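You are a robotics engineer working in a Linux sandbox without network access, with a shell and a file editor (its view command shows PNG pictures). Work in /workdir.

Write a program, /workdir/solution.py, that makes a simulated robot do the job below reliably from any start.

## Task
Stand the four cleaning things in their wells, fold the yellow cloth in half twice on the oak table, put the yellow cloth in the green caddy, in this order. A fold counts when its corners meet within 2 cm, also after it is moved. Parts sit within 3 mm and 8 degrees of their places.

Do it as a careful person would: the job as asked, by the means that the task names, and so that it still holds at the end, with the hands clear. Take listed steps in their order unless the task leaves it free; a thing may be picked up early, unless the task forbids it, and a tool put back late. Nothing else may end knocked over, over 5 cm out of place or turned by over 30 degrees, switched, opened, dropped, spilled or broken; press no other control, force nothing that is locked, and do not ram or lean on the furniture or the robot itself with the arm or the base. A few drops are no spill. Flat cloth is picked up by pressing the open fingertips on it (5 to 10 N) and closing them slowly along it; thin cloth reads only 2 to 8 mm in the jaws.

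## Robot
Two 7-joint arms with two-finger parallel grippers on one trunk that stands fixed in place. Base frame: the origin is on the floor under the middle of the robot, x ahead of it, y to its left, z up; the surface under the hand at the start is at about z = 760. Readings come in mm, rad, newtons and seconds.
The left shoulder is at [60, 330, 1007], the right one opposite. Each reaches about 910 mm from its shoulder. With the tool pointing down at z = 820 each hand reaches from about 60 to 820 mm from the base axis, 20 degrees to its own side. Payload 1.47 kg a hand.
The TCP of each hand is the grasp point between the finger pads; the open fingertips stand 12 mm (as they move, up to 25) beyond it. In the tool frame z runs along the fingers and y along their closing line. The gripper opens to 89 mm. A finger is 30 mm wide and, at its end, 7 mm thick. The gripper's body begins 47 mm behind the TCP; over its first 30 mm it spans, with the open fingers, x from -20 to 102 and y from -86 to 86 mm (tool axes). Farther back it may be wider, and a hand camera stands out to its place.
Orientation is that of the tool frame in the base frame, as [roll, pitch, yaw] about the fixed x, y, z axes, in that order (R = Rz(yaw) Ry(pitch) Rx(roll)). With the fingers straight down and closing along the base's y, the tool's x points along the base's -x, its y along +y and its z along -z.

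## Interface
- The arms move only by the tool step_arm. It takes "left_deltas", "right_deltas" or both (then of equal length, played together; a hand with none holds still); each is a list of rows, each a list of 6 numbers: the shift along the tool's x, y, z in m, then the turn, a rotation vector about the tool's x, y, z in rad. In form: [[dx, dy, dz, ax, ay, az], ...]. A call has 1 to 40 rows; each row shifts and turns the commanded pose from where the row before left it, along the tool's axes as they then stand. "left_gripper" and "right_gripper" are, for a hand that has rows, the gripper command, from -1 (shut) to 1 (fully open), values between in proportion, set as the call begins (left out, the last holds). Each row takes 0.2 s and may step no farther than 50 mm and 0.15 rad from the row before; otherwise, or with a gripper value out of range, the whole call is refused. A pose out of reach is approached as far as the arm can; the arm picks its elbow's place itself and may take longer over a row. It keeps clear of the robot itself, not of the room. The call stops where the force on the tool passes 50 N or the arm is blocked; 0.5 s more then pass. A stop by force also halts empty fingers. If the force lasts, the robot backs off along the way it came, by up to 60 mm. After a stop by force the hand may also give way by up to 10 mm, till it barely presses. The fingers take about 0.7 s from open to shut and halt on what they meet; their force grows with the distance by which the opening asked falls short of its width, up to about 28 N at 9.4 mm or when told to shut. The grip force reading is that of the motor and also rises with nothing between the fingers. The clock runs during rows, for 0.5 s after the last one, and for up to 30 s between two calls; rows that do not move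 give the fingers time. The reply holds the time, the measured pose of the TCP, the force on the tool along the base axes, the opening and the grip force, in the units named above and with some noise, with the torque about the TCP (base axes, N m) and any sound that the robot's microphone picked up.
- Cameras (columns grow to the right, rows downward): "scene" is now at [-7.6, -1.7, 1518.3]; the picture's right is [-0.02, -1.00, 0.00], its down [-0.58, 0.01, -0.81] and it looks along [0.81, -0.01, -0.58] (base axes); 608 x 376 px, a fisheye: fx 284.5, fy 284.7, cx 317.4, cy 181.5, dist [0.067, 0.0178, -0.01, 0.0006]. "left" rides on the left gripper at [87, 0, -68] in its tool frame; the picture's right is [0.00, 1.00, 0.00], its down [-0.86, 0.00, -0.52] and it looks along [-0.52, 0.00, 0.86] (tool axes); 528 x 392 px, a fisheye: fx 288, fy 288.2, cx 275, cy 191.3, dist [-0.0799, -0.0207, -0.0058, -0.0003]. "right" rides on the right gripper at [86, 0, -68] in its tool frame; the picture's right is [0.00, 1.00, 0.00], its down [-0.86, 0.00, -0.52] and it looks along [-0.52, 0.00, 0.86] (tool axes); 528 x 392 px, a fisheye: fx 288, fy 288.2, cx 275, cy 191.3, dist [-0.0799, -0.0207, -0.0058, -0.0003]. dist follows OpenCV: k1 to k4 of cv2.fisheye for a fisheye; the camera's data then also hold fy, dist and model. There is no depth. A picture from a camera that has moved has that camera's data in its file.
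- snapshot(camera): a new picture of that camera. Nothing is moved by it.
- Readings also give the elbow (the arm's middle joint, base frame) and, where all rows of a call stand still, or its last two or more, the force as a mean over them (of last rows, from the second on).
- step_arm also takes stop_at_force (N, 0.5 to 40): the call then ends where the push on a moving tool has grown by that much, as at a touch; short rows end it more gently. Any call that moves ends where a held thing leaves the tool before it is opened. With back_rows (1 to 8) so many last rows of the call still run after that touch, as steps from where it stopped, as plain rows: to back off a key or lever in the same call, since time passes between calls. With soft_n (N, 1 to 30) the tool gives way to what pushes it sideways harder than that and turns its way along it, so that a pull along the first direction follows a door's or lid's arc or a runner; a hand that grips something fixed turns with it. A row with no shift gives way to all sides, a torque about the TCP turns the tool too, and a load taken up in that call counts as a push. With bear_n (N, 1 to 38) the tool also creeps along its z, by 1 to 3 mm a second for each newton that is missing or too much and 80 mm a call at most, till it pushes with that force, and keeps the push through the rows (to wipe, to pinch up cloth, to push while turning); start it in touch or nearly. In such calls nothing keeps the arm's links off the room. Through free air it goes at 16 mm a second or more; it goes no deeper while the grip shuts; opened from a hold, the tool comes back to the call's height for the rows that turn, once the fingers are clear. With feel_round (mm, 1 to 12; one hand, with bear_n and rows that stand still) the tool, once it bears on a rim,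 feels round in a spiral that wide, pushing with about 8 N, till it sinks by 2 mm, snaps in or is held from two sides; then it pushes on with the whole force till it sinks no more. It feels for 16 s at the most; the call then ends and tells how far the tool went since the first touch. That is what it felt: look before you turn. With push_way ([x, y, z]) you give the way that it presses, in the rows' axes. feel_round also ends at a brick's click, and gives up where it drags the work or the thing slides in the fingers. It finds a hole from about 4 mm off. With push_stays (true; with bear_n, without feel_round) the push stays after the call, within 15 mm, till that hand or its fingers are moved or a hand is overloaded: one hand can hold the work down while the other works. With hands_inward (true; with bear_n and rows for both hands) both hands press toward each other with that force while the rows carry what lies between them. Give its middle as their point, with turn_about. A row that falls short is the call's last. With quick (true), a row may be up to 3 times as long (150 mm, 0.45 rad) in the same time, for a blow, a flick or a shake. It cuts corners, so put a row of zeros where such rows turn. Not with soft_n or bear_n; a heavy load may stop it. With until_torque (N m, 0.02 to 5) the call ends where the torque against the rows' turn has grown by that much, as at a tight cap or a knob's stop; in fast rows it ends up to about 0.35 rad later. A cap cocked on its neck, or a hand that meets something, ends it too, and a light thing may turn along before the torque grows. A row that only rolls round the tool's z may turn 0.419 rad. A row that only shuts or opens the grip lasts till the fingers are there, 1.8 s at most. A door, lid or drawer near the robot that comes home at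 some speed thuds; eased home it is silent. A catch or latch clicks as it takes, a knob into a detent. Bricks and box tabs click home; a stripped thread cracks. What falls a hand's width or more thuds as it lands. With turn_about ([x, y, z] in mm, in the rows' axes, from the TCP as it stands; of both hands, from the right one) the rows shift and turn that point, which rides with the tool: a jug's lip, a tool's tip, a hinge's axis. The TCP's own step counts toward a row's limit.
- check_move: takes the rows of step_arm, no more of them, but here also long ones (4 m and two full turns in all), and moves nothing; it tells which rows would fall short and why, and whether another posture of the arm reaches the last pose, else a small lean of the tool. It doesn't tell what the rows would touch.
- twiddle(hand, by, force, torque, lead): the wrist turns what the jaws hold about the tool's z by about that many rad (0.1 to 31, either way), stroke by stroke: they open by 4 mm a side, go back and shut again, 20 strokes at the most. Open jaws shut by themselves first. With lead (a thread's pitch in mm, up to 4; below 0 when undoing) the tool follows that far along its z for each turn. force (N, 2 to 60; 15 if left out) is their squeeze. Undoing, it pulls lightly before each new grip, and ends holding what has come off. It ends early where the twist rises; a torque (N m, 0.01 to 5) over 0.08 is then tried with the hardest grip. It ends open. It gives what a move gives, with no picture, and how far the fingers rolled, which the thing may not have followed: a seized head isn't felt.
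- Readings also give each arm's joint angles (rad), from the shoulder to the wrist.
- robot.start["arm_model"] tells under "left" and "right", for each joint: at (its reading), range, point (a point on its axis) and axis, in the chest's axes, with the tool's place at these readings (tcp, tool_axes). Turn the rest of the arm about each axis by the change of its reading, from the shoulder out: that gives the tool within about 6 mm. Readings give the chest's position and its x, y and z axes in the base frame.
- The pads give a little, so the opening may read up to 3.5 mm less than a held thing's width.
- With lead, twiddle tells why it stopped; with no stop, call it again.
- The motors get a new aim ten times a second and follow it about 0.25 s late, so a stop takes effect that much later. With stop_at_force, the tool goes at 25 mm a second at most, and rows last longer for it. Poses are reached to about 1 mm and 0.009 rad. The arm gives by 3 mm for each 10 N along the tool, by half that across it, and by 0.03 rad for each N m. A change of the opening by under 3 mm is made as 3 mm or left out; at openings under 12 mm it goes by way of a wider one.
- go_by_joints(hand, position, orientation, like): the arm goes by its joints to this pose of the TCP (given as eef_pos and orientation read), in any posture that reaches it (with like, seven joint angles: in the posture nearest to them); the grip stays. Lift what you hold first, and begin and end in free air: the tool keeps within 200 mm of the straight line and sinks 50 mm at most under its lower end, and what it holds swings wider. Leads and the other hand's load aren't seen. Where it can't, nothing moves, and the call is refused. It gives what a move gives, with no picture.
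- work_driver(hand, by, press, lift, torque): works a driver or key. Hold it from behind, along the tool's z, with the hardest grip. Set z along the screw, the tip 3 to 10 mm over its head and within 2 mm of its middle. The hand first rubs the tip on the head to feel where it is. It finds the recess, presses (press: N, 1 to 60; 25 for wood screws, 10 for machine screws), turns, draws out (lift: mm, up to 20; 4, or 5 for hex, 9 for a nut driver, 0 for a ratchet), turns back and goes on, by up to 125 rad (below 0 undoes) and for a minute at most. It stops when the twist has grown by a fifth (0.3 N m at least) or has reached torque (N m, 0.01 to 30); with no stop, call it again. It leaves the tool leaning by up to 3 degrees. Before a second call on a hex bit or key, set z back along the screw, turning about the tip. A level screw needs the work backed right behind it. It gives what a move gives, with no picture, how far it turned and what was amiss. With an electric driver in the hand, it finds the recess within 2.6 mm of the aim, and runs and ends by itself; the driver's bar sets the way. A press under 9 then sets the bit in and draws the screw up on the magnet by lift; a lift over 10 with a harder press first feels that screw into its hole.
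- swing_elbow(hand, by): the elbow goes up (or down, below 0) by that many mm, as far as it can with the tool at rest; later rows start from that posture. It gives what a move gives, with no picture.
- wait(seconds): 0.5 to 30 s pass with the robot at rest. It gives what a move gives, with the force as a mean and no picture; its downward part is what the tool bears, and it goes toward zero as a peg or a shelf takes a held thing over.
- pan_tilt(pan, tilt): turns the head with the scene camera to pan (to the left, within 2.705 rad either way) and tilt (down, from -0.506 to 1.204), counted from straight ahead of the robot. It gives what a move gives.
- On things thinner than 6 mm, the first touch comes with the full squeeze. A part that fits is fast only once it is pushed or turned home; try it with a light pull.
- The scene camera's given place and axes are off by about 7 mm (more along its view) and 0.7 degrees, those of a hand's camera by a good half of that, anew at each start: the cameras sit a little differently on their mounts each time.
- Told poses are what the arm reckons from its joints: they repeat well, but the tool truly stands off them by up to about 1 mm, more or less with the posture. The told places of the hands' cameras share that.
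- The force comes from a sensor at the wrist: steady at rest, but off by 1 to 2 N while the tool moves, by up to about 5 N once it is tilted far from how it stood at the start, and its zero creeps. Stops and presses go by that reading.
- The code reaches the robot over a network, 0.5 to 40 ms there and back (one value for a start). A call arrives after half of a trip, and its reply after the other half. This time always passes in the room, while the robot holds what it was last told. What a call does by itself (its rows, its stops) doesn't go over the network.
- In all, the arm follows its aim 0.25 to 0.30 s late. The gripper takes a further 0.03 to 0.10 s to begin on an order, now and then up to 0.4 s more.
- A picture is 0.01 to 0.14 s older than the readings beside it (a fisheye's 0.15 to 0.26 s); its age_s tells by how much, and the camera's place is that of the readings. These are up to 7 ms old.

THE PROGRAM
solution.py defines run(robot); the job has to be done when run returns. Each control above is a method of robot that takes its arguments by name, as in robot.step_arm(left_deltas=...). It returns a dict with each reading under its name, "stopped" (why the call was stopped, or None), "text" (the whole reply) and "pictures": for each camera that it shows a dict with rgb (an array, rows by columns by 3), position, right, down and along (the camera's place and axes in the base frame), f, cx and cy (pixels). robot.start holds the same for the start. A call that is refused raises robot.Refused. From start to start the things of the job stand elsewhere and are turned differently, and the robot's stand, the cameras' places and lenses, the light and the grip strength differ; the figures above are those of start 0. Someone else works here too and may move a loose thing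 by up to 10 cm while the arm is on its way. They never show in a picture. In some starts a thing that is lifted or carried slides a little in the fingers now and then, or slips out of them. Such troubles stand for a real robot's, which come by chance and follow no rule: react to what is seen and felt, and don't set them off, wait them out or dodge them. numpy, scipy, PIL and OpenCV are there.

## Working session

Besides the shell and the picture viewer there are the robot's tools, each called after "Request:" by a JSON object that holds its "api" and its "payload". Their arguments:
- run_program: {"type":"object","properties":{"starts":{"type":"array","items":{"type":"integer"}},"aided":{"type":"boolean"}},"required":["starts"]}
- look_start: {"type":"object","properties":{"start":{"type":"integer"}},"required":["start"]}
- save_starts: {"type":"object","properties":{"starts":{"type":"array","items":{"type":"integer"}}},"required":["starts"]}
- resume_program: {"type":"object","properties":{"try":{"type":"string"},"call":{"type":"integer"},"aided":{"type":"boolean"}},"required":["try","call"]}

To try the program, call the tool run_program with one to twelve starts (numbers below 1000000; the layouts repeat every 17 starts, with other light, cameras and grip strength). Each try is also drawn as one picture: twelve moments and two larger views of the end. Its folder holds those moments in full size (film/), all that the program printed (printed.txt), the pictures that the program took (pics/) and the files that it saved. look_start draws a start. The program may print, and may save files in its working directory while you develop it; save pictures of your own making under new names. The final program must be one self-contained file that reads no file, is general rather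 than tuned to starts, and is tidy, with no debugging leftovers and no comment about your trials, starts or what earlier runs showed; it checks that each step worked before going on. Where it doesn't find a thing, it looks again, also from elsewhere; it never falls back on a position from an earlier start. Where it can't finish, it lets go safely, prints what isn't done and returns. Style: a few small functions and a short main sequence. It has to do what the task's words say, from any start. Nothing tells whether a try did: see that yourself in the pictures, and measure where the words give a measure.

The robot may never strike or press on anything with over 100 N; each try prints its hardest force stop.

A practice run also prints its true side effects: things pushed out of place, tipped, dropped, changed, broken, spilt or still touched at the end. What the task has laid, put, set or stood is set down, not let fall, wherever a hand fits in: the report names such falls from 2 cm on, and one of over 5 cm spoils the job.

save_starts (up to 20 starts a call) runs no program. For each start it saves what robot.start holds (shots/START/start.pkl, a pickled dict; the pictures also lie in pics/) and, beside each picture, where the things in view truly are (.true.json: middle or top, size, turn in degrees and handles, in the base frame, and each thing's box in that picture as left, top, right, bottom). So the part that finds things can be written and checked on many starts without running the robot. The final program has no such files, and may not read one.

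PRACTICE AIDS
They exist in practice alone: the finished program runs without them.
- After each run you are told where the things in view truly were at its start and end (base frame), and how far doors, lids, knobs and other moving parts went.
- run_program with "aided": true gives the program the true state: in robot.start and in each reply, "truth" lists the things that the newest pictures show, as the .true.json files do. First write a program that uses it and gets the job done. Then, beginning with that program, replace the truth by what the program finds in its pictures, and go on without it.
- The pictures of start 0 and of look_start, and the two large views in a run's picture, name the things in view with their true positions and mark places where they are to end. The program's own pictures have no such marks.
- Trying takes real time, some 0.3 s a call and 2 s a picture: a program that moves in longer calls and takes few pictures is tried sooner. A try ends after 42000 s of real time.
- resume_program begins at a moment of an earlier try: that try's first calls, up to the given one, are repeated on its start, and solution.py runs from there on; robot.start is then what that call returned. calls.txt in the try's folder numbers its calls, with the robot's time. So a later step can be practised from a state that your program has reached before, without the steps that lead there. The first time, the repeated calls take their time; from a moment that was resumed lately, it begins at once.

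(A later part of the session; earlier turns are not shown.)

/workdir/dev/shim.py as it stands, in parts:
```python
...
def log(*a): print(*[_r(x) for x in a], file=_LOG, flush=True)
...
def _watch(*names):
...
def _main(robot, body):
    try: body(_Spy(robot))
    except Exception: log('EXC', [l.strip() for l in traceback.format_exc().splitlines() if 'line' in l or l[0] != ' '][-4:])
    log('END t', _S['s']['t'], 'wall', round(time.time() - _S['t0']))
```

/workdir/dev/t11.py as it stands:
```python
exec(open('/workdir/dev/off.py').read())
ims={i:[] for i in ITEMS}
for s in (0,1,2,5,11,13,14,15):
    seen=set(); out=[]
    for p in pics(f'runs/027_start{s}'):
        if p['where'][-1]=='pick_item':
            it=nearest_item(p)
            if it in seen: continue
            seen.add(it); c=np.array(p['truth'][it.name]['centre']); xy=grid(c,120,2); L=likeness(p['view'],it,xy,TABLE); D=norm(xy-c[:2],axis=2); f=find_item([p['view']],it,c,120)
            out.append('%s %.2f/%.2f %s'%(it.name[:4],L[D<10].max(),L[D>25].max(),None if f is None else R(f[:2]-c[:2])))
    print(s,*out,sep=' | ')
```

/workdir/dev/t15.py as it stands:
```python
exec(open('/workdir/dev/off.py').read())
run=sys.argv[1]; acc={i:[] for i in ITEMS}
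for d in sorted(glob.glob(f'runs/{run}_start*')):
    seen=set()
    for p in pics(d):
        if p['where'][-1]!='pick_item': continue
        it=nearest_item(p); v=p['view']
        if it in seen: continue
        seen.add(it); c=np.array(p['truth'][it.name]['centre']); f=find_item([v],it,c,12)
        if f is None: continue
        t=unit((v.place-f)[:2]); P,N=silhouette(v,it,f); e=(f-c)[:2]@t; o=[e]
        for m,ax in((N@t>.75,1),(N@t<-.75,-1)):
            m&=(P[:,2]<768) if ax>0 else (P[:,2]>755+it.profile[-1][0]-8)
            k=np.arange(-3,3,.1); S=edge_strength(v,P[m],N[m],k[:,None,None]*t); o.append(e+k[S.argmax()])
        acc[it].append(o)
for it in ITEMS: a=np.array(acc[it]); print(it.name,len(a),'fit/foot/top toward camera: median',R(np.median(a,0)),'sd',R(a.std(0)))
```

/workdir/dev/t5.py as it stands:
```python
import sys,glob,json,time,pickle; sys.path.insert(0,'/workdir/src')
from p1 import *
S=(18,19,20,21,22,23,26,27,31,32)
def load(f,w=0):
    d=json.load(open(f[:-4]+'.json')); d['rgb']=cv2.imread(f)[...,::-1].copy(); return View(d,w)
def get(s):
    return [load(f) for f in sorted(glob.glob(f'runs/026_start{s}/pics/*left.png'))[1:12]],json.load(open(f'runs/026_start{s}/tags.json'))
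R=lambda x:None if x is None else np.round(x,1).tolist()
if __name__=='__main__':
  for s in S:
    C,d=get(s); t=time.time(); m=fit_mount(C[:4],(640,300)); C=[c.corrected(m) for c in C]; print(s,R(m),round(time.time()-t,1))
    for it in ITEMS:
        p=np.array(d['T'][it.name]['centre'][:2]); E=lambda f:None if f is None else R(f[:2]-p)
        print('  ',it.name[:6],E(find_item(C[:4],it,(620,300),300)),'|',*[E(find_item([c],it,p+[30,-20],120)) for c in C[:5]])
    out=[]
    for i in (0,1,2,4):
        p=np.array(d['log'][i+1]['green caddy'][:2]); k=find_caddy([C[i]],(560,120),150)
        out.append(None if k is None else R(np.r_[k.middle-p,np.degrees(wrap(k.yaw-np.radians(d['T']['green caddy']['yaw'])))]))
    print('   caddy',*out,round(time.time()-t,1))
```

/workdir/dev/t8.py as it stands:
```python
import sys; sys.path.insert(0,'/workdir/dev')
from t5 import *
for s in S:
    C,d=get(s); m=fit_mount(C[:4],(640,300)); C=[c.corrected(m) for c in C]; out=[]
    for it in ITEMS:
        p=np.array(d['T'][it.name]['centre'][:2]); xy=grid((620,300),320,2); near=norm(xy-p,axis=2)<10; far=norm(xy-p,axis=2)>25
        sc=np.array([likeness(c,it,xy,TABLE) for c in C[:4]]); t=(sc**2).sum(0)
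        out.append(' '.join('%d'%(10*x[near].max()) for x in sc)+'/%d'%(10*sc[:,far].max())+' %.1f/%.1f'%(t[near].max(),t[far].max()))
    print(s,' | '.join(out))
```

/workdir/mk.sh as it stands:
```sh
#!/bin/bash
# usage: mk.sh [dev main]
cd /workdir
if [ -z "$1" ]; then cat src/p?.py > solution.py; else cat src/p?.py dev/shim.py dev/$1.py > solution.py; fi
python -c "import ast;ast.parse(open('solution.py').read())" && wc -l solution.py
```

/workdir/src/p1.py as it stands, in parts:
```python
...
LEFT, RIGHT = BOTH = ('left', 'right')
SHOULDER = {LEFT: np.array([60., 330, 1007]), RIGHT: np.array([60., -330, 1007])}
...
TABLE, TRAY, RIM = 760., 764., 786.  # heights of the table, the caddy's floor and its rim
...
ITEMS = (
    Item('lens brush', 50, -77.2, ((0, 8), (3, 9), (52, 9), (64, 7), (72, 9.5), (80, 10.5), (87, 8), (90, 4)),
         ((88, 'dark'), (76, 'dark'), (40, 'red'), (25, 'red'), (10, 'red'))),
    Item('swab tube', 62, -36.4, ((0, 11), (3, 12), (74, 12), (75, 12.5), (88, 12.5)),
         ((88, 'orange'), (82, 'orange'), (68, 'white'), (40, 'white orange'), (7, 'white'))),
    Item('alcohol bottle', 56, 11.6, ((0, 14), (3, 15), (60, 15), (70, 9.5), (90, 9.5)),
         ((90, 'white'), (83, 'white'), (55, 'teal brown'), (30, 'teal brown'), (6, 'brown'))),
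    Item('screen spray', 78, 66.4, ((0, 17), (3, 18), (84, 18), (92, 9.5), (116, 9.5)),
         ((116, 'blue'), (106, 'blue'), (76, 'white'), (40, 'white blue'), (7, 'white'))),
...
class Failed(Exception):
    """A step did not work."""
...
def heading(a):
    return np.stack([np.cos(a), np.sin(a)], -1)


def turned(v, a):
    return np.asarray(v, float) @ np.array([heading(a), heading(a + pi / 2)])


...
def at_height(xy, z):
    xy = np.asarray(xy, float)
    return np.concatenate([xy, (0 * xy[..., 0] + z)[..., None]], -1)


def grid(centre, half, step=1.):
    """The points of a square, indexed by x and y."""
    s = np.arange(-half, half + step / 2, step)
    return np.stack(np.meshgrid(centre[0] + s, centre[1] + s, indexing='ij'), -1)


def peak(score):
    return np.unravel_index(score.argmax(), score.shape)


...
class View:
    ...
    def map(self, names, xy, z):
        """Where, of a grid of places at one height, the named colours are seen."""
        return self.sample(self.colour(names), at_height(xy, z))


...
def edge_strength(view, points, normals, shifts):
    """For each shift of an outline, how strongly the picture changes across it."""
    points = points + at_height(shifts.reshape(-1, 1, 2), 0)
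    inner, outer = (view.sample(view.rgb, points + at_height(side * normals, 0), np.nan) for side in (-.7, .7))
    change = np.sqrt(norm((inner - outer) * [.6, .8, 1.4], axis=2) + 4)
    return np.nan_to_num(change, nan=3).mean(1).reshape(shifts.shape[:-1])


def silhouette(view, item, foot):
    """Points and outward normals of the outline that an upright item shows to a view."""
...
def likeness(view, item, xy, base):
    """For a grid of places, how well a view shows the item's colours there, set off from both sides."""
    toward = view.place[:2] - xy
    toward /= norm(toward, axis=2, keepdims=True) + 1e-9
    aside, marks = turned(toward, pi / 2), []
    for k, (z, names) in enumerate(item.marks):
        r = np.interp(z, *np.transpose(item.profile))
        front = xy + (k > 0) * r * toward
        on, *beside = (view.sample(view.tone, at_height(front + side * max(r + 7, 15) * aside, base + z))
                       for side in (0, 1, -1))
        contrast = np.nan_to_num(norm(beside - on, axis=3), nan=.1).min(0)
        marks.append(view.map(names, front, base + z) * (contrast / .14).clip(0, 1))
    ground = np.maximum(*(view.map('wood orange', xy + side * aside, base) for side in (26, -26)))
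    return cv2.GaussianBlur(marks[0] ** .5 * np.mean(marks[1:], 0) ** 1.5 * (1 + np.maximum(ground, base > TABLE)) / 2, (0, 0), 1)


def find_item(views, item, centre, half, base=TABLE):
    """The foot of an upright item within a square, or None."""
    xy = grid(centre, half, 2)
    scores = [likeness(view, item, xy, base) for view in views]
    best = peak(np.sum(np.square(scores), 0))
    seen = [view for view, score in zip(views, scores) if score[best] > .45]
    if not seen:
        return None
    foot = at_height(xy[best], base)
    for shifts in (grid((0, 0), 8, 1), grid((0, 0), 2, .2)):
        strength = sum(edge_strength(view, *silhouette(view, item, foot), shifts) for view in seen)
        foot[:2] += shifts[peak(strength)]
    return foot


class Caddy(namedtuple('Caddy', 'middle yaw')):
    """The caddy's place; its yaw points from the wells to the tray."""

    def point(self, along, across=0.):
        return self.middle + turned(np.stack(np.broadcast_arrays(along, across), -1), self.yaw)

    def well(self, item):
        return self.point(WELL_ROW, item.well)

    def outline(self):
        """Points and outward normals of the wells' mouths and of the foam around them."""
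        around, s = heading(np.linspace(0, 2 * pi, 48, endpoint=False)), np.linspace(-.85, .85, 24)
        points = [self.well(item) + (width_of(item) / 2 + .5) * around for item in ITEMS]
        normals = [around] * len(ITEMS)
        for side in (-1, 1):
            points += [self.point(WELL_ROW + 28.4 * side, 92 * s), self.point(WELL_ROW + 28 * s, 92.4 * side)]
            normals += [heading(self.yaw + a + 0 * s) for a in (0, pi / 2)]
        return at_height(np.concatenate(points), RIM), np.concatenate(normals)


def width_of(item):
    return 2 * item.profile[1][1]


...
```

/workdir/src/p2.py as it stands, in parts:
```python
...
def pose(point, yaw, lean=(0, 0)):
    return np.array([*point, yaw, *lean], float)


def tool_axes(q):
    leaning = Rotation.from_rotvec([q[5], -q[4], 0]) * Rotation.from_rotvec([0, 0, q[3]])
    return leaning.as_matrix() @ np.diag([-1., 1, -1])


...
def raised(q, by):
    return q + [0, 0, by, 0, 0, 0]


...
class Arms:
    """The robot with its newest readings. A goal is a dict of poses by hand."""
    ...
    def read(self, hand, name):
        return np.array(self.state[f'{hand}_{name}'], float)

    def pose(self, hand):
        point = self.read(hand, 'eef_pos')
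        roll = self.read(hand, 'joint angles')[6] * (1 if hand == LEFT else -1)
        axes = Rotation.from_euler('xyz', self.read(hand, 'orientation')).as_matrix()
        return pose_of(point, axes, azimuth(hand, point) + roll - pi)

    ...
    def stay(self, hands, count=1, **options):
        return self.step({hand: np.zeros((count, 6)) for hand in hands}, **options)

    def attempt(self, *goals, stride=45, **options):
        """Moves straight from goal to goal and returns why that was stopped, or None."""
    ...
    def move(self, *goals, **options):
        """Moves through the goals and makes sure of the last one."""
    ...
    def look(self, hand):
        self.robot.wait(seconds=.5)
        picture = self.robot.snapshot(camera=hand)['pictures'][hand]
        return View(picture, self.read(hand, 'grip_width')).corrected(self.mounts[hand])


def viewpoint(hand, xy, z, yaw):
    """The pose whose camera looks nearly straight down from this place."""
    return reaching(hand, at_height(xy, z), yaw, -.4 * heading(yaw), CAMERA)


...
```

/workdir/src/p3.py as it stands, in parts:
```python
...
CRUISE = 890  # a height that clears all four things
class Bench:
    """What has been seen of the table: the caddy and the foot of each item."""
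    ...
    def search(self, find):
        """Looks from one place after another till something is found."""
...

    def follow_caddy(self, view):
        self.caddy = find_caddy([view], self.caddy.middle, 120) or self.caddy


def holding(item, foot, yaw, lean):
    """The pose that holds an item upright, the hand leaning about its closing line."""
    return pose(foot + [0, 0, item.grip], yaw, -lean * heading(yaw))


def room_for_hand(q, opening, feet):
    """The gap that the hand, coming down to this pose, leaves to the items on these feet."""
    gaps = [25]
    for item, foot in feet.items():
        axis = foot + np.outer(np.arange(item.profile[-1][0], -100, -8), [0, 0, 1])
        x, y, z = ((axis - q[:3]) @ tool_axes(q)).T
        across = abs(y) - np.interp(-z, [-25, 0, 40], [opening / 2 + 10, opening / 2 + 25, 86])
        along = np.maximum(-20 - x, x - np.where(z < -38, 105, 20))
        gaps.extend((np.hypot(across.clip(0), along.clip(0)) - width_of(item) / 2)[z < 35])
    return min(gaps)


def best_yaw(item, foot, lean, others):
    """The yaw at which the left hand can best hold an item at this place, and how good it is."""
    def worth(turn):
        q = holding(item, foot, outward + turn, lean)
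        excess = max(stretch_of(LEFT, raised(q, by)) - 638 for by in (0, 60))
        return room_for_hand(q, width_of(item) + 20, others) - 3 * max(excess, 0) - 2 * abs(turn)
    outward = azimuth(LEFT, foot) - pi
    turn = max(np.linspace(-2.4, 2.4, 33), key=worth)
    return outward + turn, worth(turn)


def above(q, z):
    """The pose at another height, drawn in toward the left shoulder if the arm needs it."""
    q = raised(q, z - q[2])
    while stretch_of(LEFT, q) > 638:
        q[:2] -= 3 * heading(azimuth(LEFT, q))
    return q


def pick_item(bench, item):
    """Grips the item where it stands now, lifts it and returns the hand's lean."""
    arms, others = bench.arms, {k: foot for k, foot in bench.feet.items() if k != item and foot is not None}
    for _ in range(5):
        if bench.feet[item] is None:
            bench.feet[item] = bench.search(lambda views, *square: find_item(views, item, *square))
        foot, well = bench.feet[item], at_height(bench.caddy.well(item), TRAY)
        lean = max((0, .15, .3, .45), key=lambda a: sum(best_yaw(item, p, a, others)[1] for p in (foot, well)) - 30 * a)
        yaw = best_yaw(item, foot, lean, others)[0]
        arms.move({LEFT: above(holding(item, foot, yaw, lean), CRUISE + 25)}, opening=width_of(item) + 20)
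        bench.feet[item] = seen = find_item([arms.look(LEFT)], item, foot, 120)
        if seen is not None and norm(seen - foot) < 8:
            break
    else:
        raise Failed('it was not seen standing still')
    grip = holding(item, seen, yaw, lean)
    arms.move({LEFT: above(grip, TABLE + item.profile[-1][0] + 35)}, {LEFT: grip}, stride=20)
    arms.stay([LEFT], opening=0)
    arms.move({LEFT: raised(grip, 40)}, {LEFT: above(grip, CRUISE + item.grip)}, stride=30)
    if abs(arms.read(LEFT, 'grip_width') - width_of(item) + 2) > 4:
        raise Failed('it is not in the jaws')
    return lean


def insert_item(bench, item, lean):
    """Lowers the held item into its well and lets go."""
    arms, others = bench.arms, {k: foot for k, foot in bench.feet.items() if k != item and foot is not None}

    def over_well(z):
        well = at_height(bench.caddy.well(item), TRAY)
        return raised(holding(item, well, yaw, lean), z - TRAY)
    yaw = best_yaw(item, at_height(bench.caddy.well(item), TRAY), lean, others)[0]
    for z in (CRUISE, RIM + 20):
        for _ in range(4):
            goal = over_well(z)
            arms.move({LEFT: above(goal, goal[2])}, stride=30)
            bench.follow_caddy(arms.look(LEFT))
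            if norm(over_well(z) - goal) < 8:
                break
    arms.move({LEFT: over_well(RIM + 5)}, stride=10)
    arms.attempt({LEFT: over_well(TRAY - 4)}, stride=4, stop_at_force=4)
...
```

```bash
cd /workdir && python - <<'E'
s=open('src/p1.py').read()
s=s.replace("((0, 8), (3, 9), (52, 9), (64, 7), (72, 9.5), (80, 10.5), (87, 8), (90, 4))","((0, 8.8), (1, 9), (40, 8.8), (60, 7), (72, 9.8), (80, 10.5), (87, 8.3), (90, 4.5))")
s=s.replace("((0, 11), (3, 12), (74, 12), (75, 12.5), (88, 12.5))","((0, 11.8), (1, 12), (74, 12), (75, 12.5), (86, 12.5), (88, 11.5))")
s=s.replace("((0, 14), (3, 15), (60, 15), (70, 9.5), (90, 9.5))","((0, 13.7), (3, 15), (60, 15), (70, 9.5), (89, 9.5), (90, 9.2))")
s=s.replace("((0, 17), (3, 18), (84, 18), (92, 9.5), (116, 9.5))","((0, 17.3), (2, 18), (84, 18), (92, 9.5), (114, 9.5), (116, 8.5))")
s=s.replace("marks.append(view.map(names, front, base + z) * (contrast / .14).clip(0, 1))","marks.append(cv2.dilate(view.map(names, front, base + z) * (contrast / .14).clip(0, 1), None))")
a=s.index("    seen = [view for view, score"); b=s.index("class Caddy")
s=s[:a]+'''    seen = [view for view, score in zip(views, scores) if score[best] > .5]
    return fit_item(seen, item, at_height(xy[best], base), 8) if seen else None


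'''+s[b:]
s=s.replace("def find_item",'''def fit_item(views, item, foot, half):
    """The foot of an upright item, refined on its outline."""
    for shifts in (grid((0, 0), half, .8), grid((0, 0), 1.5, .1)):
        strength = sum(edge_strength(view, *silhouette(view, item, foot), shifts) for view in views)
        foot = foot + at_height(shifts[peak(strength)], 0)
    return foot


def find_item''')
open('src/p1.py','w').write(s)

s=open('src/p3.py').read()
a=s.index("def room_for_hand"); b=s.index("def best_yaw")
s=s[:a]+'''def room_for_hand(q, opening, feet):
    """The gap that the hand and its line of sight, coming down to this pose, leave to the items on these feet."""
    gaps = [25]
    for item, foot in feet.items():
        axis = foot + np.outer(np.arange(item.profile[-1][0], -100, -8), [0, 0, 1])
        x, y, z = ((axis - q[:3]) @ tool_axes(q)).T
        across = abs(y) - np.interp(-z, [-25, 0, 40], [opening / 2 + 10, opening / 2 + 25, 86])
        along = np.maximum(-20 - x, x - np.where(z < -38, 105, 20))
        gaps.extend((np.hypot(across.clip(0), along.clip(0)) - width_of(item) / 2)[z < 35])
        gaps.append(np.hypot(x[0] - np.clip(x[0], 0, 60), y[0]) / 2)
    return min(gaps)


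'''+s[b:]
a=s.index("def pick_item")
s=s[:a]+'''def pick_item(bench, item):
    """Grips the item where it stands now and lifts it. Returns the hand's lean and the grip's height."""
    arms, others = bench.arms, bench.others(item)
    for _ in range(5):
        if bench.feet[item] is None:
            bench.feet[item] = bench.search(lambda views, *square: find_item(views, item, *square))
        foot, well = bench.feet[item], at_height(bench.caddy.well(item), TRAY)
        lean = max((0, .15, .3, .45), key=lambda a: sum(best_yaw(item, p, a, others)[1] for p in (foot, well)) - 30 * a)
        yaw = best_yaw(item, foot, lean, others)[0]
        arms.move({LEFT: above(holding(item, foot, yaw, lean), CRUISE + 30)}, opening=width_of(item) + 20)
        bench.feet[item] = seen = find_item([arms.look(LEFT)], item, foot, 120)
        if seen is not None and norm(seen - foot) < 8:
            break
    else:
        raise Failed('it was not seen standing still')
    grip = holding(item, seen, yaw, lean)
    arms.move({LEFT: above(grip, TABLE + item.profile[-1][0] + 35)}, {LEFT: grip}, stride=20)
    arms.stay([LEFT], opening=0)
    height = arms.pose(LEFT)[2] - TABLE
    arms.move({LEFT: raised(grip, 40)}, {LEFT: above(grip, CRUISE + item.grip)}, stride=30)
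    if abs(arms.read(LEFT, 'grip_width') - width_of(item) + 1) > 3:
        raise Failed('it is not in the jaws')
    return lean, height


def insert_item(bench, item, lean, height):
    """Lowers the held item into its well, aiming by one picture of both, and lets go."""
    arms, offset = bench.arms, np.zeros(2)
    yaw = best_yaw(item, at_height(bench.caddy.well(item), TRAY), lean, bench.others(item))[0]

    def over_well(z, shift=(0, 0)):
        return above(pose(at_height(bench.caddy.well(item) + shift, 0), yaw, -lean * heading(yaw)), z + height)

    def sight(z):
        for _ in range(4):
            goal = over_well(z)
            arms.move({LEFT: goal}, stride=30)
            view = arms.look(LEFT)
            bench.follow_caddy(view)
            if norm(over_well(z) - goal) < 8:
                return view
        raise Failed('the caddy was not seen standing still')
    sight(CRUISE)
    for miss in ((0, 0), (0, 0), (1.2, 0), (-1.2, 0), (0, 1.2), (0, -1.2), (2.4, 0), (-2.4, 0)):
        view, foot = sight(RIM + 14), arms.pose(LEFT)[:3] - [0, 0, height]
        shift = (foot - fit_item([view], item, foot, 6))[:2] + turned(miss, yaw)
        arms.attempt(*({LEFT: over_well(z, shift)} for z in (RIM + 8, TRAY - 5)), stride=4, stop_at_force=4)
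        if arms.pose(LEFT)[2] < TRAY + height + 8:
            break
        height = arms.pose(LEFT)[2] - RIM
    else:
        raise Failed('it does not go into its well')
    arms.stay([LEFT], opening=width_of(item) + 14)
    arms.move({LEFT: raised(arms.pose(LEFT), 60)}, {LEFT: above(arms.pose(LEFT), CRUISE + 30)}, stride=25)
    bench.feet[item] = at_height(bench.caddy.well(item), TRAY)
'''
s=s.replace('''    def follow_caddy(self''','''    def others(self, item):
        return {other: foot for other, foot in self.feet.items() if other != item and foot is not None}

    def follow_caddy(self''')
open('src/p3.py','w').write(s)
E
python dev/t15.py 027; python dev/t11.py; python dev/t8.py
cat > dev/m1.py <<'E'
_watch('fit_mount','find_item','find_caddy','pick_item','insert_item')
_fi=fit_item
def fit_item(v,i,f,h):
    r=_fi(v,i,f,h)
    if h==6: log('   held',(r-f)[:2],'true',np.array(_T[i.name]['centre'])-f-[0,0,i.profile[-1][0]/2],_T[i.name]['tilt'])
    return r
def _body(robot):
    arms=Arms(robot); bench=Bench(arms)
    arms.move({RIGHT:pose((420,-420,1050),-1.4*pi)})
    for item in sorted(ITEMS,key=lambda i:norm(bench.caddy.well(i)-SHOULDER[LEFT][:2])):
        insert_item(bench,item,*pick_item(bench,item))
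    arms.move({LEFT:viewpoint(LEFT,bench.caddy.point(20),1080,-pi)},opening=0); v=arms.look(LEFT); bench.follow_caddy(v)
    for item in ITEMS: find_item([v],item,bench.caddy.well(item),20,TRAY); log('  well',bench.caddy.well(item))
def run(robot): _main(robot,_body)
E
sed -i 's/(rep.get(.stopped.) or ..)\[:110\]/(rep.get("stopped") or "")[:110].replace("the force on the tool changed by as much as was asked; the commanded pose now li","touch")/' dev/shim.py; ./mk.sh m1
```

```text
lens brush 8 fit/foot/top toward camera: median [-0.4, 0.3, -0.1] sd [0.8, 0.9, 0.8]
swab tube 7 fit/foot/top toward camera: median [0.2, 0.4, -0.4] sd [0.6, 0.7, 0.8]
alcohol bottle 4 fit/foot/top toward camera: median [-0.1, -0.4, -0.0] sd [0.1, 0.3, 0.2]
screen spray 4 fit/foot/top toward camera: median [0.7, 0.1, -0.1] sd [0.9, 0.7, 0.2]
0 | lens 1.00/0.19 [-1.1, -0.5] | swab 0.96/0.65 [-0.3, -0.8] | alco 1.00/0.13 [0.1, -0.8] | scre 0.93/0.17 [-0.1, -0.9]
1 | lens 1.00/0.06 [0.2, 0.3] | swab 0.90/0.23 [0.3, -0.4]
2 | lens 0.99/0.42 [-0.6, -1.7] | swab 0.83/0.28 [-0.4, -1.5]
5 | lens 0.99/0.14 [-1.2, 1.0] | swab 0.96/0.55 [-0.3, 1.5] | alco 1.00/0.16 [-0.1, 0.9] | scre 1.00/0.14 [-0.5, 0.8]
11 | lens 1.00/0.29 [-0.9, -1.5] | swab 0.94/0.43 [-0.3, -1.3] | alco 1.00/0.21 [-0.2, -0.5] | scre 0.99/0.13 [1.5, -1.1]
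13 | lens 1.00/0.34 [-0.4, -0.2] | swab 0.77/0.25 [0.5, -0.4]
14 | lens 1.00/0.12 [1.1, 0.8]
15 | lens 0.97/0.11 [-0.4, 0.0] | swab 0.97/0.69 [0.6, -0.3] | alco 0.95/0.48 [-0.6, 0.1] | scre 1.00/0.22 [1.9, -0.1]
18 9 9 1 2/1 1.7/0.0 | 9 0 9 9/8 2.7/2.1 | 9 9 0 9/8 2.8/1.5 | 9 9 9 9/5 4.0/0.3
19 9 9 8 9/3 3.7/0.1 | 9 8 9 9/9 3.4/1.3 | 9 9 9 9/7 3.9/0.8 | 9 9 3 9/3 3.0/0.1
20 9 9 8 1/2 2.7/0.1 | 5 8 0 9/8 1.7/1.4 | 8 8 8 9/7 2.2/0.8 | 9 9 9 9/3 4.0/0.1
21 9 9 9 7/2 3.3/0.1 | 0 9 0 9/8 1.8/1.3 | 0 9 0 6/9 1.3/1.4 | 6 9 9 9/1 3.4/0.0
22 9 9 9 9/1 3.8/0.0 | 1 0 8 9/8 1.6/1.6 | 9 0 9 9/7 2.9/1.1 | 9 0 9 8/3 2.7/0.1
23 9 9 8 9/1 3.2/0.0 | 9 9 7 9/8 3.4/0.8 | 9 9 0 9/7 2.8/0.5 | 0 9 0 9/3 1.9/0.1
26 9 9 8 9/4 3.3/0.2 | 9 9 5 9/8 3.0/1.5 | 8 9 9 9/8 2.4/1.2 | 9 0 9 9/2 3.0/0.1
27 5 8 9 9/4 2.6/0.2 | 9 8 9 9/8 3.5/1.6 | 0 9 9 0/9 1.9/0.9 | 9 0 9 9/4 3.0/0.2
31 8 7 8 0/2 1.8/0.1 | 0 8 9 9/8 2.5/1.2 | 9 9 9 5/8 3.0/1.1 | 9 9 5 9/1 3.1/0.0
32 9 9 7 9/1 3.4/0.0 | 9 9 9 9/8 3.3/1.5 | 9 9 9 9/7 3.0/0.6 | 9 9 9 9/1 3.9/0.0
602 solution.py
```

```bash
cd /workdir && python - <<'E'
s=open('src/p1.py').read()
s=s.replace("        marks.append(cv2.dilate(view.map(names, front, base + z) * (contrast / .14).clip(0, 1), None))","        mark = view.map(names, front, base + z) * (contrast / .14).clip(0, 1)\n        marks.append(.6 * mark + .4 * cv2.dilate(mark, None))")
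s=s.replace("if score[best] > .5]","if score[best] > .42]")
s=s.replace("best = peak(np.sum(np.square(scores), 0))","best = peak(np.sum(np.power(scores, 3), 0))")
open('src/p1.py','w').write(s)
E
sed -i 's/t=(sc\*\*2)/t=(sc**3)/' dev/t8.py; python dev/t11.py; python dev/t8.py; ./mk.sh m1
```

```text
0 | lens 0.96/0.08 [-1.1, -0.5] | swab 0.69/0.43 [-0.3, -0.8] | alco 0.99/0.07 [0.1, -0.8] | scre 0.83/0.08 [-0.1, -0.9]
1 | lens 0.96/0.04 [0.2, 0.3] | swab 0.68/0.11 [0.2, -0.4]
2 | lens 0.92/0.13 [-0.6, -1.7] | swab 0.57/0.12 [0.2, -1.3]
5 | lens 0.90/0.05 [-1.2, 1.0] | swab 0.79/0.31 [-0.2, 1.5] | alco 0.93/0.07 [-0.1, 0.9] | scre 0.98/0.06 [-0.5, 0.8]
11 | lens 0.98/0.14 [-0.9, -1.5] | swab 0.72/0.27 [-0.5, -1.3] | alco 0.95/0.09 [-0.2, -0.5] | scre 0.91/0.04 [1.5, -1.1]
13 | lens 0.92/0.19 [-0.4, -0.2] | swab 0.50/0.10 [0.5, -0.4]
14 | lens 0.96/0.10 [0.9, 0.7]
15 | lens 0.82/0.06 [-0.4, 0.0] | swab 0.78/0.57 [0.6, -0.3] | alco 0.79/0.22 [-0.6, 0.1] | scre 0.99/0.10 [1.9, -0.1]
18 6 8 1 1/1 0.8/0.0 | 8 0 9 8/5 2.0/0.3 | 7 8 0 8/6 1.4/0.3 | 9 9 9 9/3 3.8/0.0
19 8 8 7 8/1 2.5/0.0 | 8 7 8 8/6 2.1/0.3 | 8 9 8 9/5 2.3/0.2 | 9 9 1 9/2 2.6/0.0
20 9 9 6 1/1 1.8/0.0 | 3 7 0 8/4 1.1/0.1 | 5 6 6 7/5 0.7/0.1 | 9 9 9 9/1 3.6/0.0
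21 9 9 7 6/1 2.2/0.0 | 0 9 0 7/5 1.3/0.2 | 0 8 0 5/6 0.7/0.3 | 6 9 9 9/1 3.0/0.0
22 9 9 8 8/1 2.8/0.0 | 0 0 6 8/6 0.9/0.2 | 9 0 9 8/5 2.4/0.1 | 9 0 9 8/2 2.5/0.0
23 8 8 6 7/1 1.7/0.0 | 8 8 5 7/5 1.7/0.2 | 7 7 0 8/4 1.5/0.1 | 0 9 0 8/2 1.5/0.0
26 8 8 7 9/1 2.1/0.0 | 7 9 4 8/6 1.8/0.3 | 6 7 9 8/5 1.5/0.2 | 9 0 9 9/1 2.6/0.0
27 2 6 8 9/1 1.6/0.0 | 8 7 8 8/5 2.2/0.2 | 0 8 9 0/6 1.5/0.3 | 9 0 9 9/3 3.0/0.0
31 7 4 5 0/1 0.6/0.0 | 0 6 8 8/5 1.4/0.2 | 9 9 9 3/4 2.6/0.1 | 9 9 4 9/1 2.8/0.0
32 8 8 6 9/1 2.1/0.0 | 7 7 8 7/5 1.6/0.3 | 6 8 6 8/5 1.0/0.2 | 9 9 9 9/1 3.1/0.0
603 solution.py
```

Request:
{"api": "run_program", "payload": {"starts": [0,1,2,4,5,7,8,14], "aided": true}}

```text
start 0: the program ran to its end; ended at 120 s after 85 calls; force stops 0; side effects: none; picture: runs/028_start0/film.png
truly, at the start (base frame, mm): green caddy middle [556.0, 246.0, 773.0], turned -87.0 degrees; screen spray middle [718.0, 230.0, 818.0], turned 180.0 degrees; alcohol bottle middle [601.0, 478.0, 805.0], turned -126.0 degrees; swab tube middle [761.0, 455.0, 804.0], turned 131.0 degrees; lens brush middle [615.0, 419.0, 805.0], turned -114.0 degrees; yellow cloth middle [586.0, -190.0, 775.0], its own corners [[614.0, -122.0, 767.0], [551.0, -170.0, 761.0], [543.0, -313.0, 761.0], [700.0, -167.0, 762.0]], 27% lying open; green caddy top [557.0, 217.0, 764.0], turned -87.0 degrees; fan tester switch middle [755.0, 58.0, 788.0], turned to -9.0 degrees (shut -9.0, open 9.0); fan tester middle [791.0, 50.0, 776.0], turned -90.0 degrees; mains connector middle [765.0, 173.0, 767.0], turned 0.0 degrees; fan tester battery middle [832.0, 50.0, 771.0], turned -90.0 degrees
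truly, at the end (base frame, mm): green caddy middle [557.0, 245.0, 773.0], turned -88.0 degrees; screen spray middle [619.0, 342.0, 822.0], turned -169.0 degrees; alcohol bottle middle [563.0, 339.0, 809.0], turned -141.0 degrees; swab tube middle [516.0, 338.0, 808.0], turned 122.0 degrees; lens brush middle [475.0, 336.0, 809.0], turned -36.0 degrees; yellow cloth middle [586.0, -190.0, 775.0], its own corners [[614.0, -122.0, 767.0], [551.0, -170.0, 761.0], [543.0, -313.0, 761.0], [700.0, -167.0, 762.0]], 27% lying open; oak table top [970.0, -320.0, 760.0], turned -90.0 degrees; green caddy top [558.0, 216.0, 764.0], turned -88.0 degrees; mains connector middle [765.0, 173.0, 767.0], turned 0.0 degrees; fan tester switch middle [755.0, 58.0, 788.0], turned to -9.0 degrees (shut -9.0, open 9.0); cover screw middle [615.0, -638.0, 799.0], turned -94.0 degrees; fan tester middle [791.0, 50.0, 776.0], turned -90.0 degrees; cover screw middle [655.0, -641.0, 799.0], turned -94.0 degrees; load switch middle [879.0, 181.0, 818.0], turned to -9.0 degrees (shut -9.0, open 9.0); cross screwdriver middle [505.0, -730.0, 775.0], turned -88.0 degrees; current dial middle [877.0, 123.0, 825.0], turned to -0.0 degrees (shut 0.0, open 240.0)
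truly, parts that move: fan tester switch turns from -9 (shut) to 9 (open) degrees: -9 at the start, -9 to -9 on the way, -9 at the end; load switch turns from -9 (shut) to 9 (open) degrees: -9 at the start, -9 to -9 on the way, -9 at the end; current dial turns from 0 (shut) to 240 (open) degrees: -0 at the start, -0 to -0 on the way, -0 at the end; power block switch turns from -9 (shut) to 9 (open) degrees: -9 at the start, -9 to -9 on the way, -9 at the end

start 1: the program ran to its end; ended at 123 s after 85 calls; force stops 0; side effects: none; picture: runs/028_start1/film.png
truly, at the start (base frame, mm): green caddy middle [561.0, 137.0, 773.0], turned 74.0 degrees; screen spray middle [745.0, 388.0, 818.0], turned -130.0 degrees; alcohol bottle middle [471.0, 366.0, 805.0], turned 39.0 degrees; swab tube middle [521.0, 478.0, 804.0], turned 45.0 degrees; lens brush middle [592.0, 329.0, 805.0], turned -108.0 degrees; yellow cloth middle [640.0, -189.0, 777.0], its own corners [[630.0, -119.0, 775.0], [603.0, -195.0, 761.0], [634.0, -328.0, 761.0], [720.0, -107.0, 761.0]], 31% lying open; green caddy top [569.0, 165.0, 764.0], turned 74.0 degrees; fan tester switch middle [755.0, 58.0, 788.0], turned to -9.0 degrees (shut -9.0, open 9.0); fan tester middle [791.0, 50.0, 776.0], turned -90.0 degrees
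truly, at the end (base frame, mm): green caddy middle [561.0, 137.0, 773.0], turned 74.0 degrees; screen spray middle [471.0, 64.0, 822.0], turned -168.0 degrees; alcohol bottle middle [524.0, 49.0, 809.0], turned 11.0 degrees; swab tube middle [571.0, 36.0, 808.0], turned 6.0 degrees; lens brush middle [610.0, 24.0, 809.0], turned -128.0 degrees; yellow cloth middle [640.0, -189.0, 777.0], its own corners [[630.0, -119.0, 775.0], [603.0, -195.0, 761.0], [634.0, -328.0, 761.0], [720.0, -107.0, 761.0]], 31% lying open; oak table top [970.0, -320.0, 760.0], turned -90.0 degrees; green caddy top [569.0, 165.0, 764.0], turned 74.0 degrees; fan tester switch middle [755.0, 58.0, 788.0], turned to -9.0 degrees (shut -9.0, open 9.0); mains connector middle [765.0, 173.0, 767.0], turned 0.0 degrees; fan tester middle [791.0, 50.0, 776.0], turned -90.0 degrees; cover screw middle [615.0, -638.0, 799.0], turned -94.0 degrees; fan tester battery middle [832.0, 50.0, 771.0], turned -90.0 degrees; current dial middle [877.0, 123.0, 825.0], turned to -0.0 degrees (shut 0.0, open 240.0); load switch middle [879.0, 181.0, 818.0], turned to -9.0 degrees (shut -9.0, open 9.0); cover screw middle [655.0, -641.0, 799.0], turned -94.0 degrees
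truly, parts that move: fan tester switch turns from -9 (shut) to 9 (open) degrees: -9 at the start, -9 to -9 on the way, -9 at the end; current dial turns from 0 (shut) to 240 (open) degrees: -0 at the start, -0 to -0 on the way, -0 at the end; load switch turns from -9 (shut) to 9 (open) degrees: -9 at the start, -9 to -9 on the way, -9 at the end; power block switch turns from -9 (shut) to 9 (open) degrees: -9 at the start, -9 to -9 on the way, -9 at the end

start 2: the program ran to its end; ended at 86 s after 63 calls; force stops 0; side effects: cc brush is still touched; picture: runs/028_start2/film.png
truly, at the start (base frame, mm): green caddy middle [591.0, 18.0, 773.0], turned -105.0 degrees; screen spray middle [544.0, 333.0, 818.0], turned 149.0 degrees; alcohol bottle middle [539.0, 224.0, 805.0], turned -149.0 degrees; swab tube middle [726.0, 286.0, 804.0], turned 84.0 degrees; lens brush middle [788.0, 270.0, 805.0], turned -53.0 degrees; yellow cloth middle [547.0, -363.0, 775.0], its own corners [[544.0, -278.0, 767.0], [511.0, -359.0, 761.0], [529.0, -490.0, 761.0], [638.0, -295.0, 761.0]], 29% lying open; green caddy top [584.0, -10.0, 764.0], turned -105.0 degrees
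truly, at the end (base frame, mm): green caddy middle [591.0, 18.0, 773.0], turned -105.0 degrees; screen spray middle [544.0, 333.0, 818.0], turned 149.0 degrees; alcohol bottle middle [539.0, 224.0, 805.0], turned -149.0 degrees; swab tube middle [726.0, 286.0, 804.0], turned 84.0 degrees; lens brush middle [538.0, 132.0, 831.0], turned -97.0 degrees; yellow cloth middle [547.0, -363.0, 775.0], its own corners [[544.0, -278.0, 767.0], [511.0, -359.0, 761.0], [529.0, -490.0, 761.0], [638.0, -295.0, 761.0]], 29% lying open; green caddy top [584.0, -10.0, 764.0], turned -105.0 degrees; mains connector middle [765.0, 23.0, 767.0], turned 0.0 degrees; fan tester switch middle [755.0, -92.0, 788.0], turned to -9.0 degrees (shut -9.0, open 9.0); fan tester middle [790.0, -100.0, 776.0], turned -90.0 degrees; load switch middle [879.0, 31.0, 818.0], turned to -9.0 degrees (shut -9.0, open 9.0); current dial middle [877.0, -27.0, 825.0], turned to -0.0 degrees (shut 0.0, open 240.0); fan tester battery middle [832.0, -100.0, 771.0], turned -90.0 degrees; load tester middle [914.0, 0.0, 789.0], turned -90.0 degrees; mains lead middle [929.0, 242.0, 778.0]
truly, parts that move: fan tester switch turns from -9 (shut) to 9 (open) degrees: -9 at the start, -9 to -9 on the way, -9 at the end; load switch turns from -9 (shut) to 9 (open) degrees: -9 at the start, -9 to -9 on the way, -9 at the end; current dial turns from 0 (shut) to 240 (open) degrees: -0 at the start, -0 to -0 on the way, -0 at the end; power block switch turns from -9 (shut) to 9 (open) degrees: -9 at the start, -9 to -9 on the way, -9 at the end

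start 4: the program ran to its end; ended at 67 s after 44 calls; force stops 0; side effects: cc brush is still touched; picture: runs/028_start4/film.png
truly, at the start (base frame, mm): green caddy middle [454.0, 161.0, 773.0], turned -90.0 degrees; screen spray middle [701.0, 235.0, 818.0], turned 43.0 degrees; alcohol bottle middle [397.0, 371.0, 805.0], turned -63.0 degrees; swab tube middle [456.0, 377.0, 804.0], turned -136.0 degrees; lens brush middle [696.0, 388.0, 805.0], turned -99.0 degrees; yellow cloth middle [473.0, -270.0, 777.0], its own corners [[504.0, -208.0, 761.0], [432.0, -256.0, 761.0], [405.0, -385.0, 761.0], [579.0, -250.0, 761.0]], 27% lying open; green caddy top [454.0, 132.0, 764.0], turned -90.0 degrees; mains connector middle [665.0, 123.0, 767.0], turned 0.0 degrees; fan tester switch middle [655.0, 8.0, 788.0], turned to -9.0 degrees (shut -9.0, open 9.0); fan tester middle [690.0, 0.0, 776.0], turned -90.0 degrees; load switch middle [779.0, 131.0, 818.0], turned to -9.0 degrees (shut -9.0, open 9.0)
truly, at the end (base frame, mm): green caddy middle [454.0, 161.0, 773.0], turned -90.0 degrees; screen spray middle [701.0, 235.0, 818.0], turned 43.0 degrees; alcohol bottle middle [397.0, 371.0, 805.0], turned -63.0 degrees; swab tube middle [456.0, 377.0, 804.0], turned -136.0 degrees; lens brush middle [261.0, 90.0, 845.0], turned -143.0 degrees; yellow cloth middle [473.0, -270.0, 777.0], its own corners [[504.0, -208.0, 761.0], [432.0, -256.0, 761.0], [405.0, -385.0, 761.0], [579.0, -250.0, 761.0]], 27% lying open; oak table top [870.0, -370.0, 760.0], turned -90.0 degrees; green caddy top [454.0, 132.0, 764.0], turned -90.0 degrees; cover screw middle [515.0, -688.0, 799.0], turned -94.0 degrees; parts dish middle [665.0, -540.0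, 770.0], turned -90.0 degrees; fan tester switch middle [655.0, 8.0, 788.0], turned to -9.0 degrees (shut -9.0, open 9.0); mains connector middle [665.0, 123.0, 767.0], turned 0.0 degrees; fan tester middle [690.0, 0.0, 776.0], turned -90.0 degrees; brick cover middle [530.0, -765.0, 797.0], turned -94.0 degrees; cross screwdriver middle [405.0, -780.0, 775.0], turned -88.0 degrees
truly, parts that move: fan tester switch turns from -9 (shut) to 9 (open) degrees: -9 at the start, -9 to -9 on the way, -9 at the end; load switch turns from -9 (shut) to 9 (open) degrees: -9 at the start, -9 to -9 on the way, -9 at the end; current dial turns from 0 (shut) to 240 (open) degrees: -0 at the start, -0 to -0 on the way, -0 at the end; power block switch turns from -9 (shut) to 9 (open) degrees: -9 at the start, -9 to -9 on the way, -9 at the end

start 5: the program ran to its end; ended at 109 s after 73 calls; force stops 0; side effects: cc spirit is still touched; picture: runs/028_start5/film.png
truly, at the start (base frame, mm): green caddy middle [532.0, 247.0, 773.0], turned -172.0 degrees; screen spray middle [577.0, 442.0, 818.0], turned 170.0 degrees; alcohol bottle middle [724.0, 472.0, 805.0], turned -3.0 degrees; swab tube middle [482.0, 467.0, 804.0], turned 84.0 degrees; lens brush middle [716.0, 394.0, 805.0], turned -84.0 degrees; yellow cloth middle [547.0, -99.0, 777.0], its own corners [[581.0, -36.0, 768.0], [516.0, -81.0, 761.0], [515.0, -222.0, 761.0], [649.0, -79.0, 762.0]], 25% lying open; green caddy top [503.0, 243.0, 764.0], turned -172.0 degrees; fan tester switch middle [705.0, 58.0, 788.0], turned to -9.0 degrees (shut -9.0, open 9.0); fan tester middle [741.0, 50.0, 776.0], turned -90.0 degrees; mains connector middle [715.0, 173.0, 767.0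], turned 0.0 degrees; fan tester battery middle [782.0, 50.0, 771.0], turned -90.0 degrees; current dial middle [827.0, 123.0, 825.0], turned to -0.0 degrees (shut 0.0, open 240.0)
truly, at the end (base frame, mm): green caddy middle [532.0, 246.0, 773.0], turned -172.0 degrees; screen spray middle [577.0, 442.0, 818.0], turned 170.0 degrees; alcohol bottle middle [381.0, 240.0, 846.0], turned -92.0 degrees; swab tube middle [621.0, 295.0, 808.0], turned -117.0 degrees; lens brush middle [616.0, 336.0, 809.0], turned -37.0 degrees; yellow cloth middle [547.0, -99.0, 777.0], its own corners [[581.0, -36.0, 768.0], [516.0, -81.0, 761.0], [515.0, -222.0, 761.0], [649.0, -79.0, 762.0]], 25% lying open; oak table top [920.0, -320.0, 760.0], turned -90.0 degrees; green caddy top [504.0, 243.0, 764.0], turned -172.0 degrees; mains connector middle [715.0, 173.0, 767.0], turned 0.0 degrees; cover screw middle [565.0, -638.0, 799.0], turned -94.0 degrees; fan tester switch middle [705.0, 58.0, 788.0], turned to -9.0 degrees (shut -9.0, open 9.0); cover screw middle [605.0, -641.0, 799.0], turned -94.0 degrees; fan tester middle [741.0, 50.0, 776.0], turned -90.0 degrees; cross screwdriver middle [455.0, -730.0, 775.0], turned -88.0 degrees; parts dish middle [715.0, -490.0, 770.0], turned -90.0 degrees; brick cover middle [580.0, -715.0, 797.0], turned -94.0 degrees
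truly, parts that move: fan tester switch turns from -9 (shut) to 9 (open) degrees: -9 at the start, -9 to -9 on the way, -9 at the end; current dial turns from 0 (shut) to 240 (open) degrees: -0 at the start, -0 to -0 on the way, -0 at the end; load switch turns from -9 (shut) to 9 (open) degrees: -9 at the start, -9 to -9 on the way, -9 at the end; power block switch turns from -9 (shut) to 9 (open) degrees: -9 at the start, -9 to -9 on the way, -9 at the end

start 7: the program ran to its end; ended at 112 s after 85 calls; force stops 0; side effects: cc spray is still touched; picture: runs/028_start7/film.png
truly, at the start (base frame, mm): green caddy middle [597.0, 51.0, 773.0], turned -94.0 degrees; screen spray middle [697.0, 237.0, 818.0], turned 176.0 degrees; alcohol bottle middle [568.0, 318.0, 805.0], turned 33.0 degrees; swab tube middle [778.0, 268.0, 804.0], turned -141.0 degrees; lens brush middle [610.0, 215.0, 805.0], turned -107.0 degrees; yellow cloth middle [598.0, -306.0, 774.0], its own corners [[617.0, -236.0, 761.0], [557.0, -301.0, 761.0], [596.0, -440.0, 761.0], [692.0, -270.0, 761.0]], 25% lying open; green caddy top [595.0, 22.0, 764.0], turned -94.0 degrees
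truly, at the end (base frame, mm): green caddy middle [597.0, 51.0, 773.0], turned -94.0 degrees; screen spray middle [679.0, 140.0, 948.0], turned 176.0 degrees; alcohol bottle middle [614.0, 143.0, 809.0], turned 33.0 degrees; swab tube middle [566.0, 146.0, 808.0], turned -138.0 degrees; lens brush middle [526.0, 149.0, 809.0], turned -4.0 degrees; yellow cloth middle [598.0, -306.0, 774.0], its own corners [[617.0, -236.0, 761.0], [557.0, -301.0, 761.0], [596.0, -440.0, 761.0], [692.0, -270.0, 761.0]], 25% lying open; oak table top [970.0, -420.0, 760.0], turned -90.0 degrees; green caddy top [595.0, 22.0, 764.0], turned -94.0 degrees; mains connector middle [765.0, 73.0, 767.0], turned 0.0 degrees; load switch middle [879.0, 81.0, 818.0], turned to -9.0 degrees (shut -9.0, open 9.0); fan tester switch middle [755.0, -42.0, 788.0], turned to -9.0 degrees (shut -9.0, open 9.0); current dial middle [877.0, 23.0, 825.0], turned to -0.0 degrees (shut 0.0, open 240.0); fan tester middle [790.0, -50.0, 776.0], turned -90.0 degrees; load tester middle [914.0, 50.0, 789.0], turned -90.0 degrees; fan tester battery middle [832.0, -50.0, 771.0], turned -90.0 degrees; mains lead middle [929.0, 292.0, 778.0]
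truly, parts that move: fan tester switch turns from -9 (shut) to 9 (open) degrees: -9 at the start, -9 to -9 on the way, -9 at the end; current dial turns from 0 (shut) to 240 (open) degrees: -0 at the start, -0 to -0 on the way, -0 at the end; load switch turns from -9 (shut) to 9 (open) degrees: -9 at the start, -9 to -9 on the way, -9 at the end; power block switch turns from -9 (shut) to 9 (open) degrees: -9 at the start, -9 to -9 on the way, -9 at the end

start 8: the program ran to its end; ended at 117 s after 85 calls; force stops 0; side effects: cc spray is still touched; picture: runs/028_start8/film.png
truly, at the start (base frame, mm): green caddy middle [640.0, 100.0, 773.0], turned -86.0 degrees; screen spray middle [625.0, 379.0, 818.0], turned 126.0 degrees; alcohol bottle middle [735.0, 457.0, 805.0], turned -103.0 degrees; swab tube middle [537.0, 500.0, 804.0], turned 22.0 degrees; lens brush middle [742.0, 324.0, 805.0], turned -67.0 degrees; yellow cloth middle [684.0, -161.0, 776.0], its own corners [[696.0, -92.0, 765.0], [648.0, -161.0, 761.0], [686.0, -289.0, 767.0], [781.0, -112.0, 761.0]], 25% lying open; green caddy top [642.0, 71.0, 764.0], turned -86.0 degrees
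truly, at the end (base frame, mm): green caddy middle [641.0, 100.0, 773.0], turned -86.0 degrees; screen spray middle [710.0, 197.0, 949.0], turned 127.0 degrees; alcohol bottle middle [646.0, 195.0, 809.0], turned -109.0 degrees; swab tube middle [598.0, 191.0, 808.0], turned 4.0 degrees; lens brush middle [557.0, 189.0, 809.0], turned -70.0 degrees; yellow cloth middle [684.0, -161.0, 776.0], its own corners [[696.0, -92.0, 765.0], [648.0, -161.0, 761.0], [686.0, -289.0, 767.0], [781.0, -112.0, 761.0]], 25% lying open; oak table top [1020.0, -320.0, 760.0], turned -90.0 degrees; green caddy top [642.0, 71.0, 764.0], turned -86.0 degrees; mains connector middle [815.0, 173.0, 767.0], turned 0.0 degrees; fan tester switch middle [805.0, 58.0, 788.0], turned to -9.0 degrees (shut -9.0, open 9.0); load switch middle [929.0, 181.0, 818.0], turned to -9.0 degrees (shut -9.0, open 9.0); current dial middle [927.0, 123.0, 825.0], turned to -0.0 degrees (shut 0.0, open 240.0); fan tester middle [841.0, 50.0, 776.0], turned -90.0 degrees; fan tester battery middle [882.0, 50.0, 771.0], turned -90.0 degrees; load tester middle [964.0, 150.0, 789.0], turned -90.0 degrees; mains lead middle [979.0, 392.0, 778.0]
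truly, parts that move: fan tester switch turns from -9 (shut) to 9 (open) degrees: -9 at the start, -9 to -9 on the way, -9 at the end; current dial turns from 0 (shut) to 240 (open) degrees: -0 at the start, -0 to -0 on the way, -0 at the end; load switch turns from -9 (shut) to 9 (open) degrees: -9 at the start, -9 to -9 on the way, -9 at the end; power block switch turns from -9 (shut) to 9 (open) degrees: -9 at the start, -9 to -9 on the way, -9 at the end

start 14: the program ran to its end; ended at 133 s after 92 calls; force stops 0; side effects: cc spray is still touched; picture: runs/028_start14/film.png
truly, at the start (base frame, mm): green caddy middle [554.0, 6.0, 773.0], turned 180.0 degrees; screen spray middle [444.0, 238.0, 818.0], turned 29.0 degrees; alcohol bottle middle [561.0, 195.0, 805.0], turned -46.0 degrees; swab tube middle [701.0, 206.0, 804.0], turned 26.0 degrees; lens brush middle [645.0, 172.0, 805.0], turned -75.0 degrees; yellow cloth middle [550.0, -303.0, 774.0], its own corners [[583.0, -238.0, 767.0], [514.0, -280.0, 761.0], [488.0, -410.0, 761.0], [656.0, -278.0, 761.0]], 28% lying open; green caddy top [525.0, 6.0, 764.0], turned 180.0 degrees; fan tester switch middle [705.0, -142.0, 788.0], turned to -9.0 degrees (shut -9.0, open 9.0)
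truly, at the end (base frame, mm): green caddy middle [554.0, 6.0, 773.0], turned 180.0 degrees; screen spray middle [404.0, 71.0, 859.0], turned -43.0 degrees; alcohol bottle middle [649.0, -5.0, 809.0], turned -113.0 degrees; swab tube middle [649.0, 41.0, 808.0], turned -51.0 degrees; lens brush middle [649.0, 84.0, 809.0], turned 56.0 degrees; yellow cloth middle [550.0, -303.0, 774.0], its own corners [[583.0, -238.0, 767.0], [514.0, -280.0, 761.0], [488.0, -410.0, 761.0], [656.0, -278.0, 761.0]], 28% lying open; green caddy top [525.0, 6.0, 764.0], turned 180.0 degrees; mains connector middle [715.0, -27.0, 767.0], turned 0.0 degrees; fan tester switch middle [705.0, -142.0, 788.0], turned to -9.0 degrees (shut -9.0, open 9.0); fan tester middle [740.0, -150.0, 776.0], turned -90.0 degrees; load switch middle [829.0, -19.0, 818.0], turned to -9.0 degrees (shut -9.0, open 9.0); fan tester battery middle [782.0, -150.0, 771.0], turned -90.0 degrees
truly, parts that move: fan tester switch turns from -9 (shut) to 9 (open) degrees: -9 at the start, -9 to -9 on the way, -9 at the end; load switch turns from -9 (shut) to 9 (open) degrees: -9 at the start, -9 to -9 on the way, -9 at the end; current dial turns from 0 (shut) to 240 (open) degrees: -0 at the start, -0 to -0 on the way, -0 at the end; power block switch turns from -9 (shut) to 9 (open) degrees: -9 at the start, -9 to -9 on the way, -9 at the end
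```

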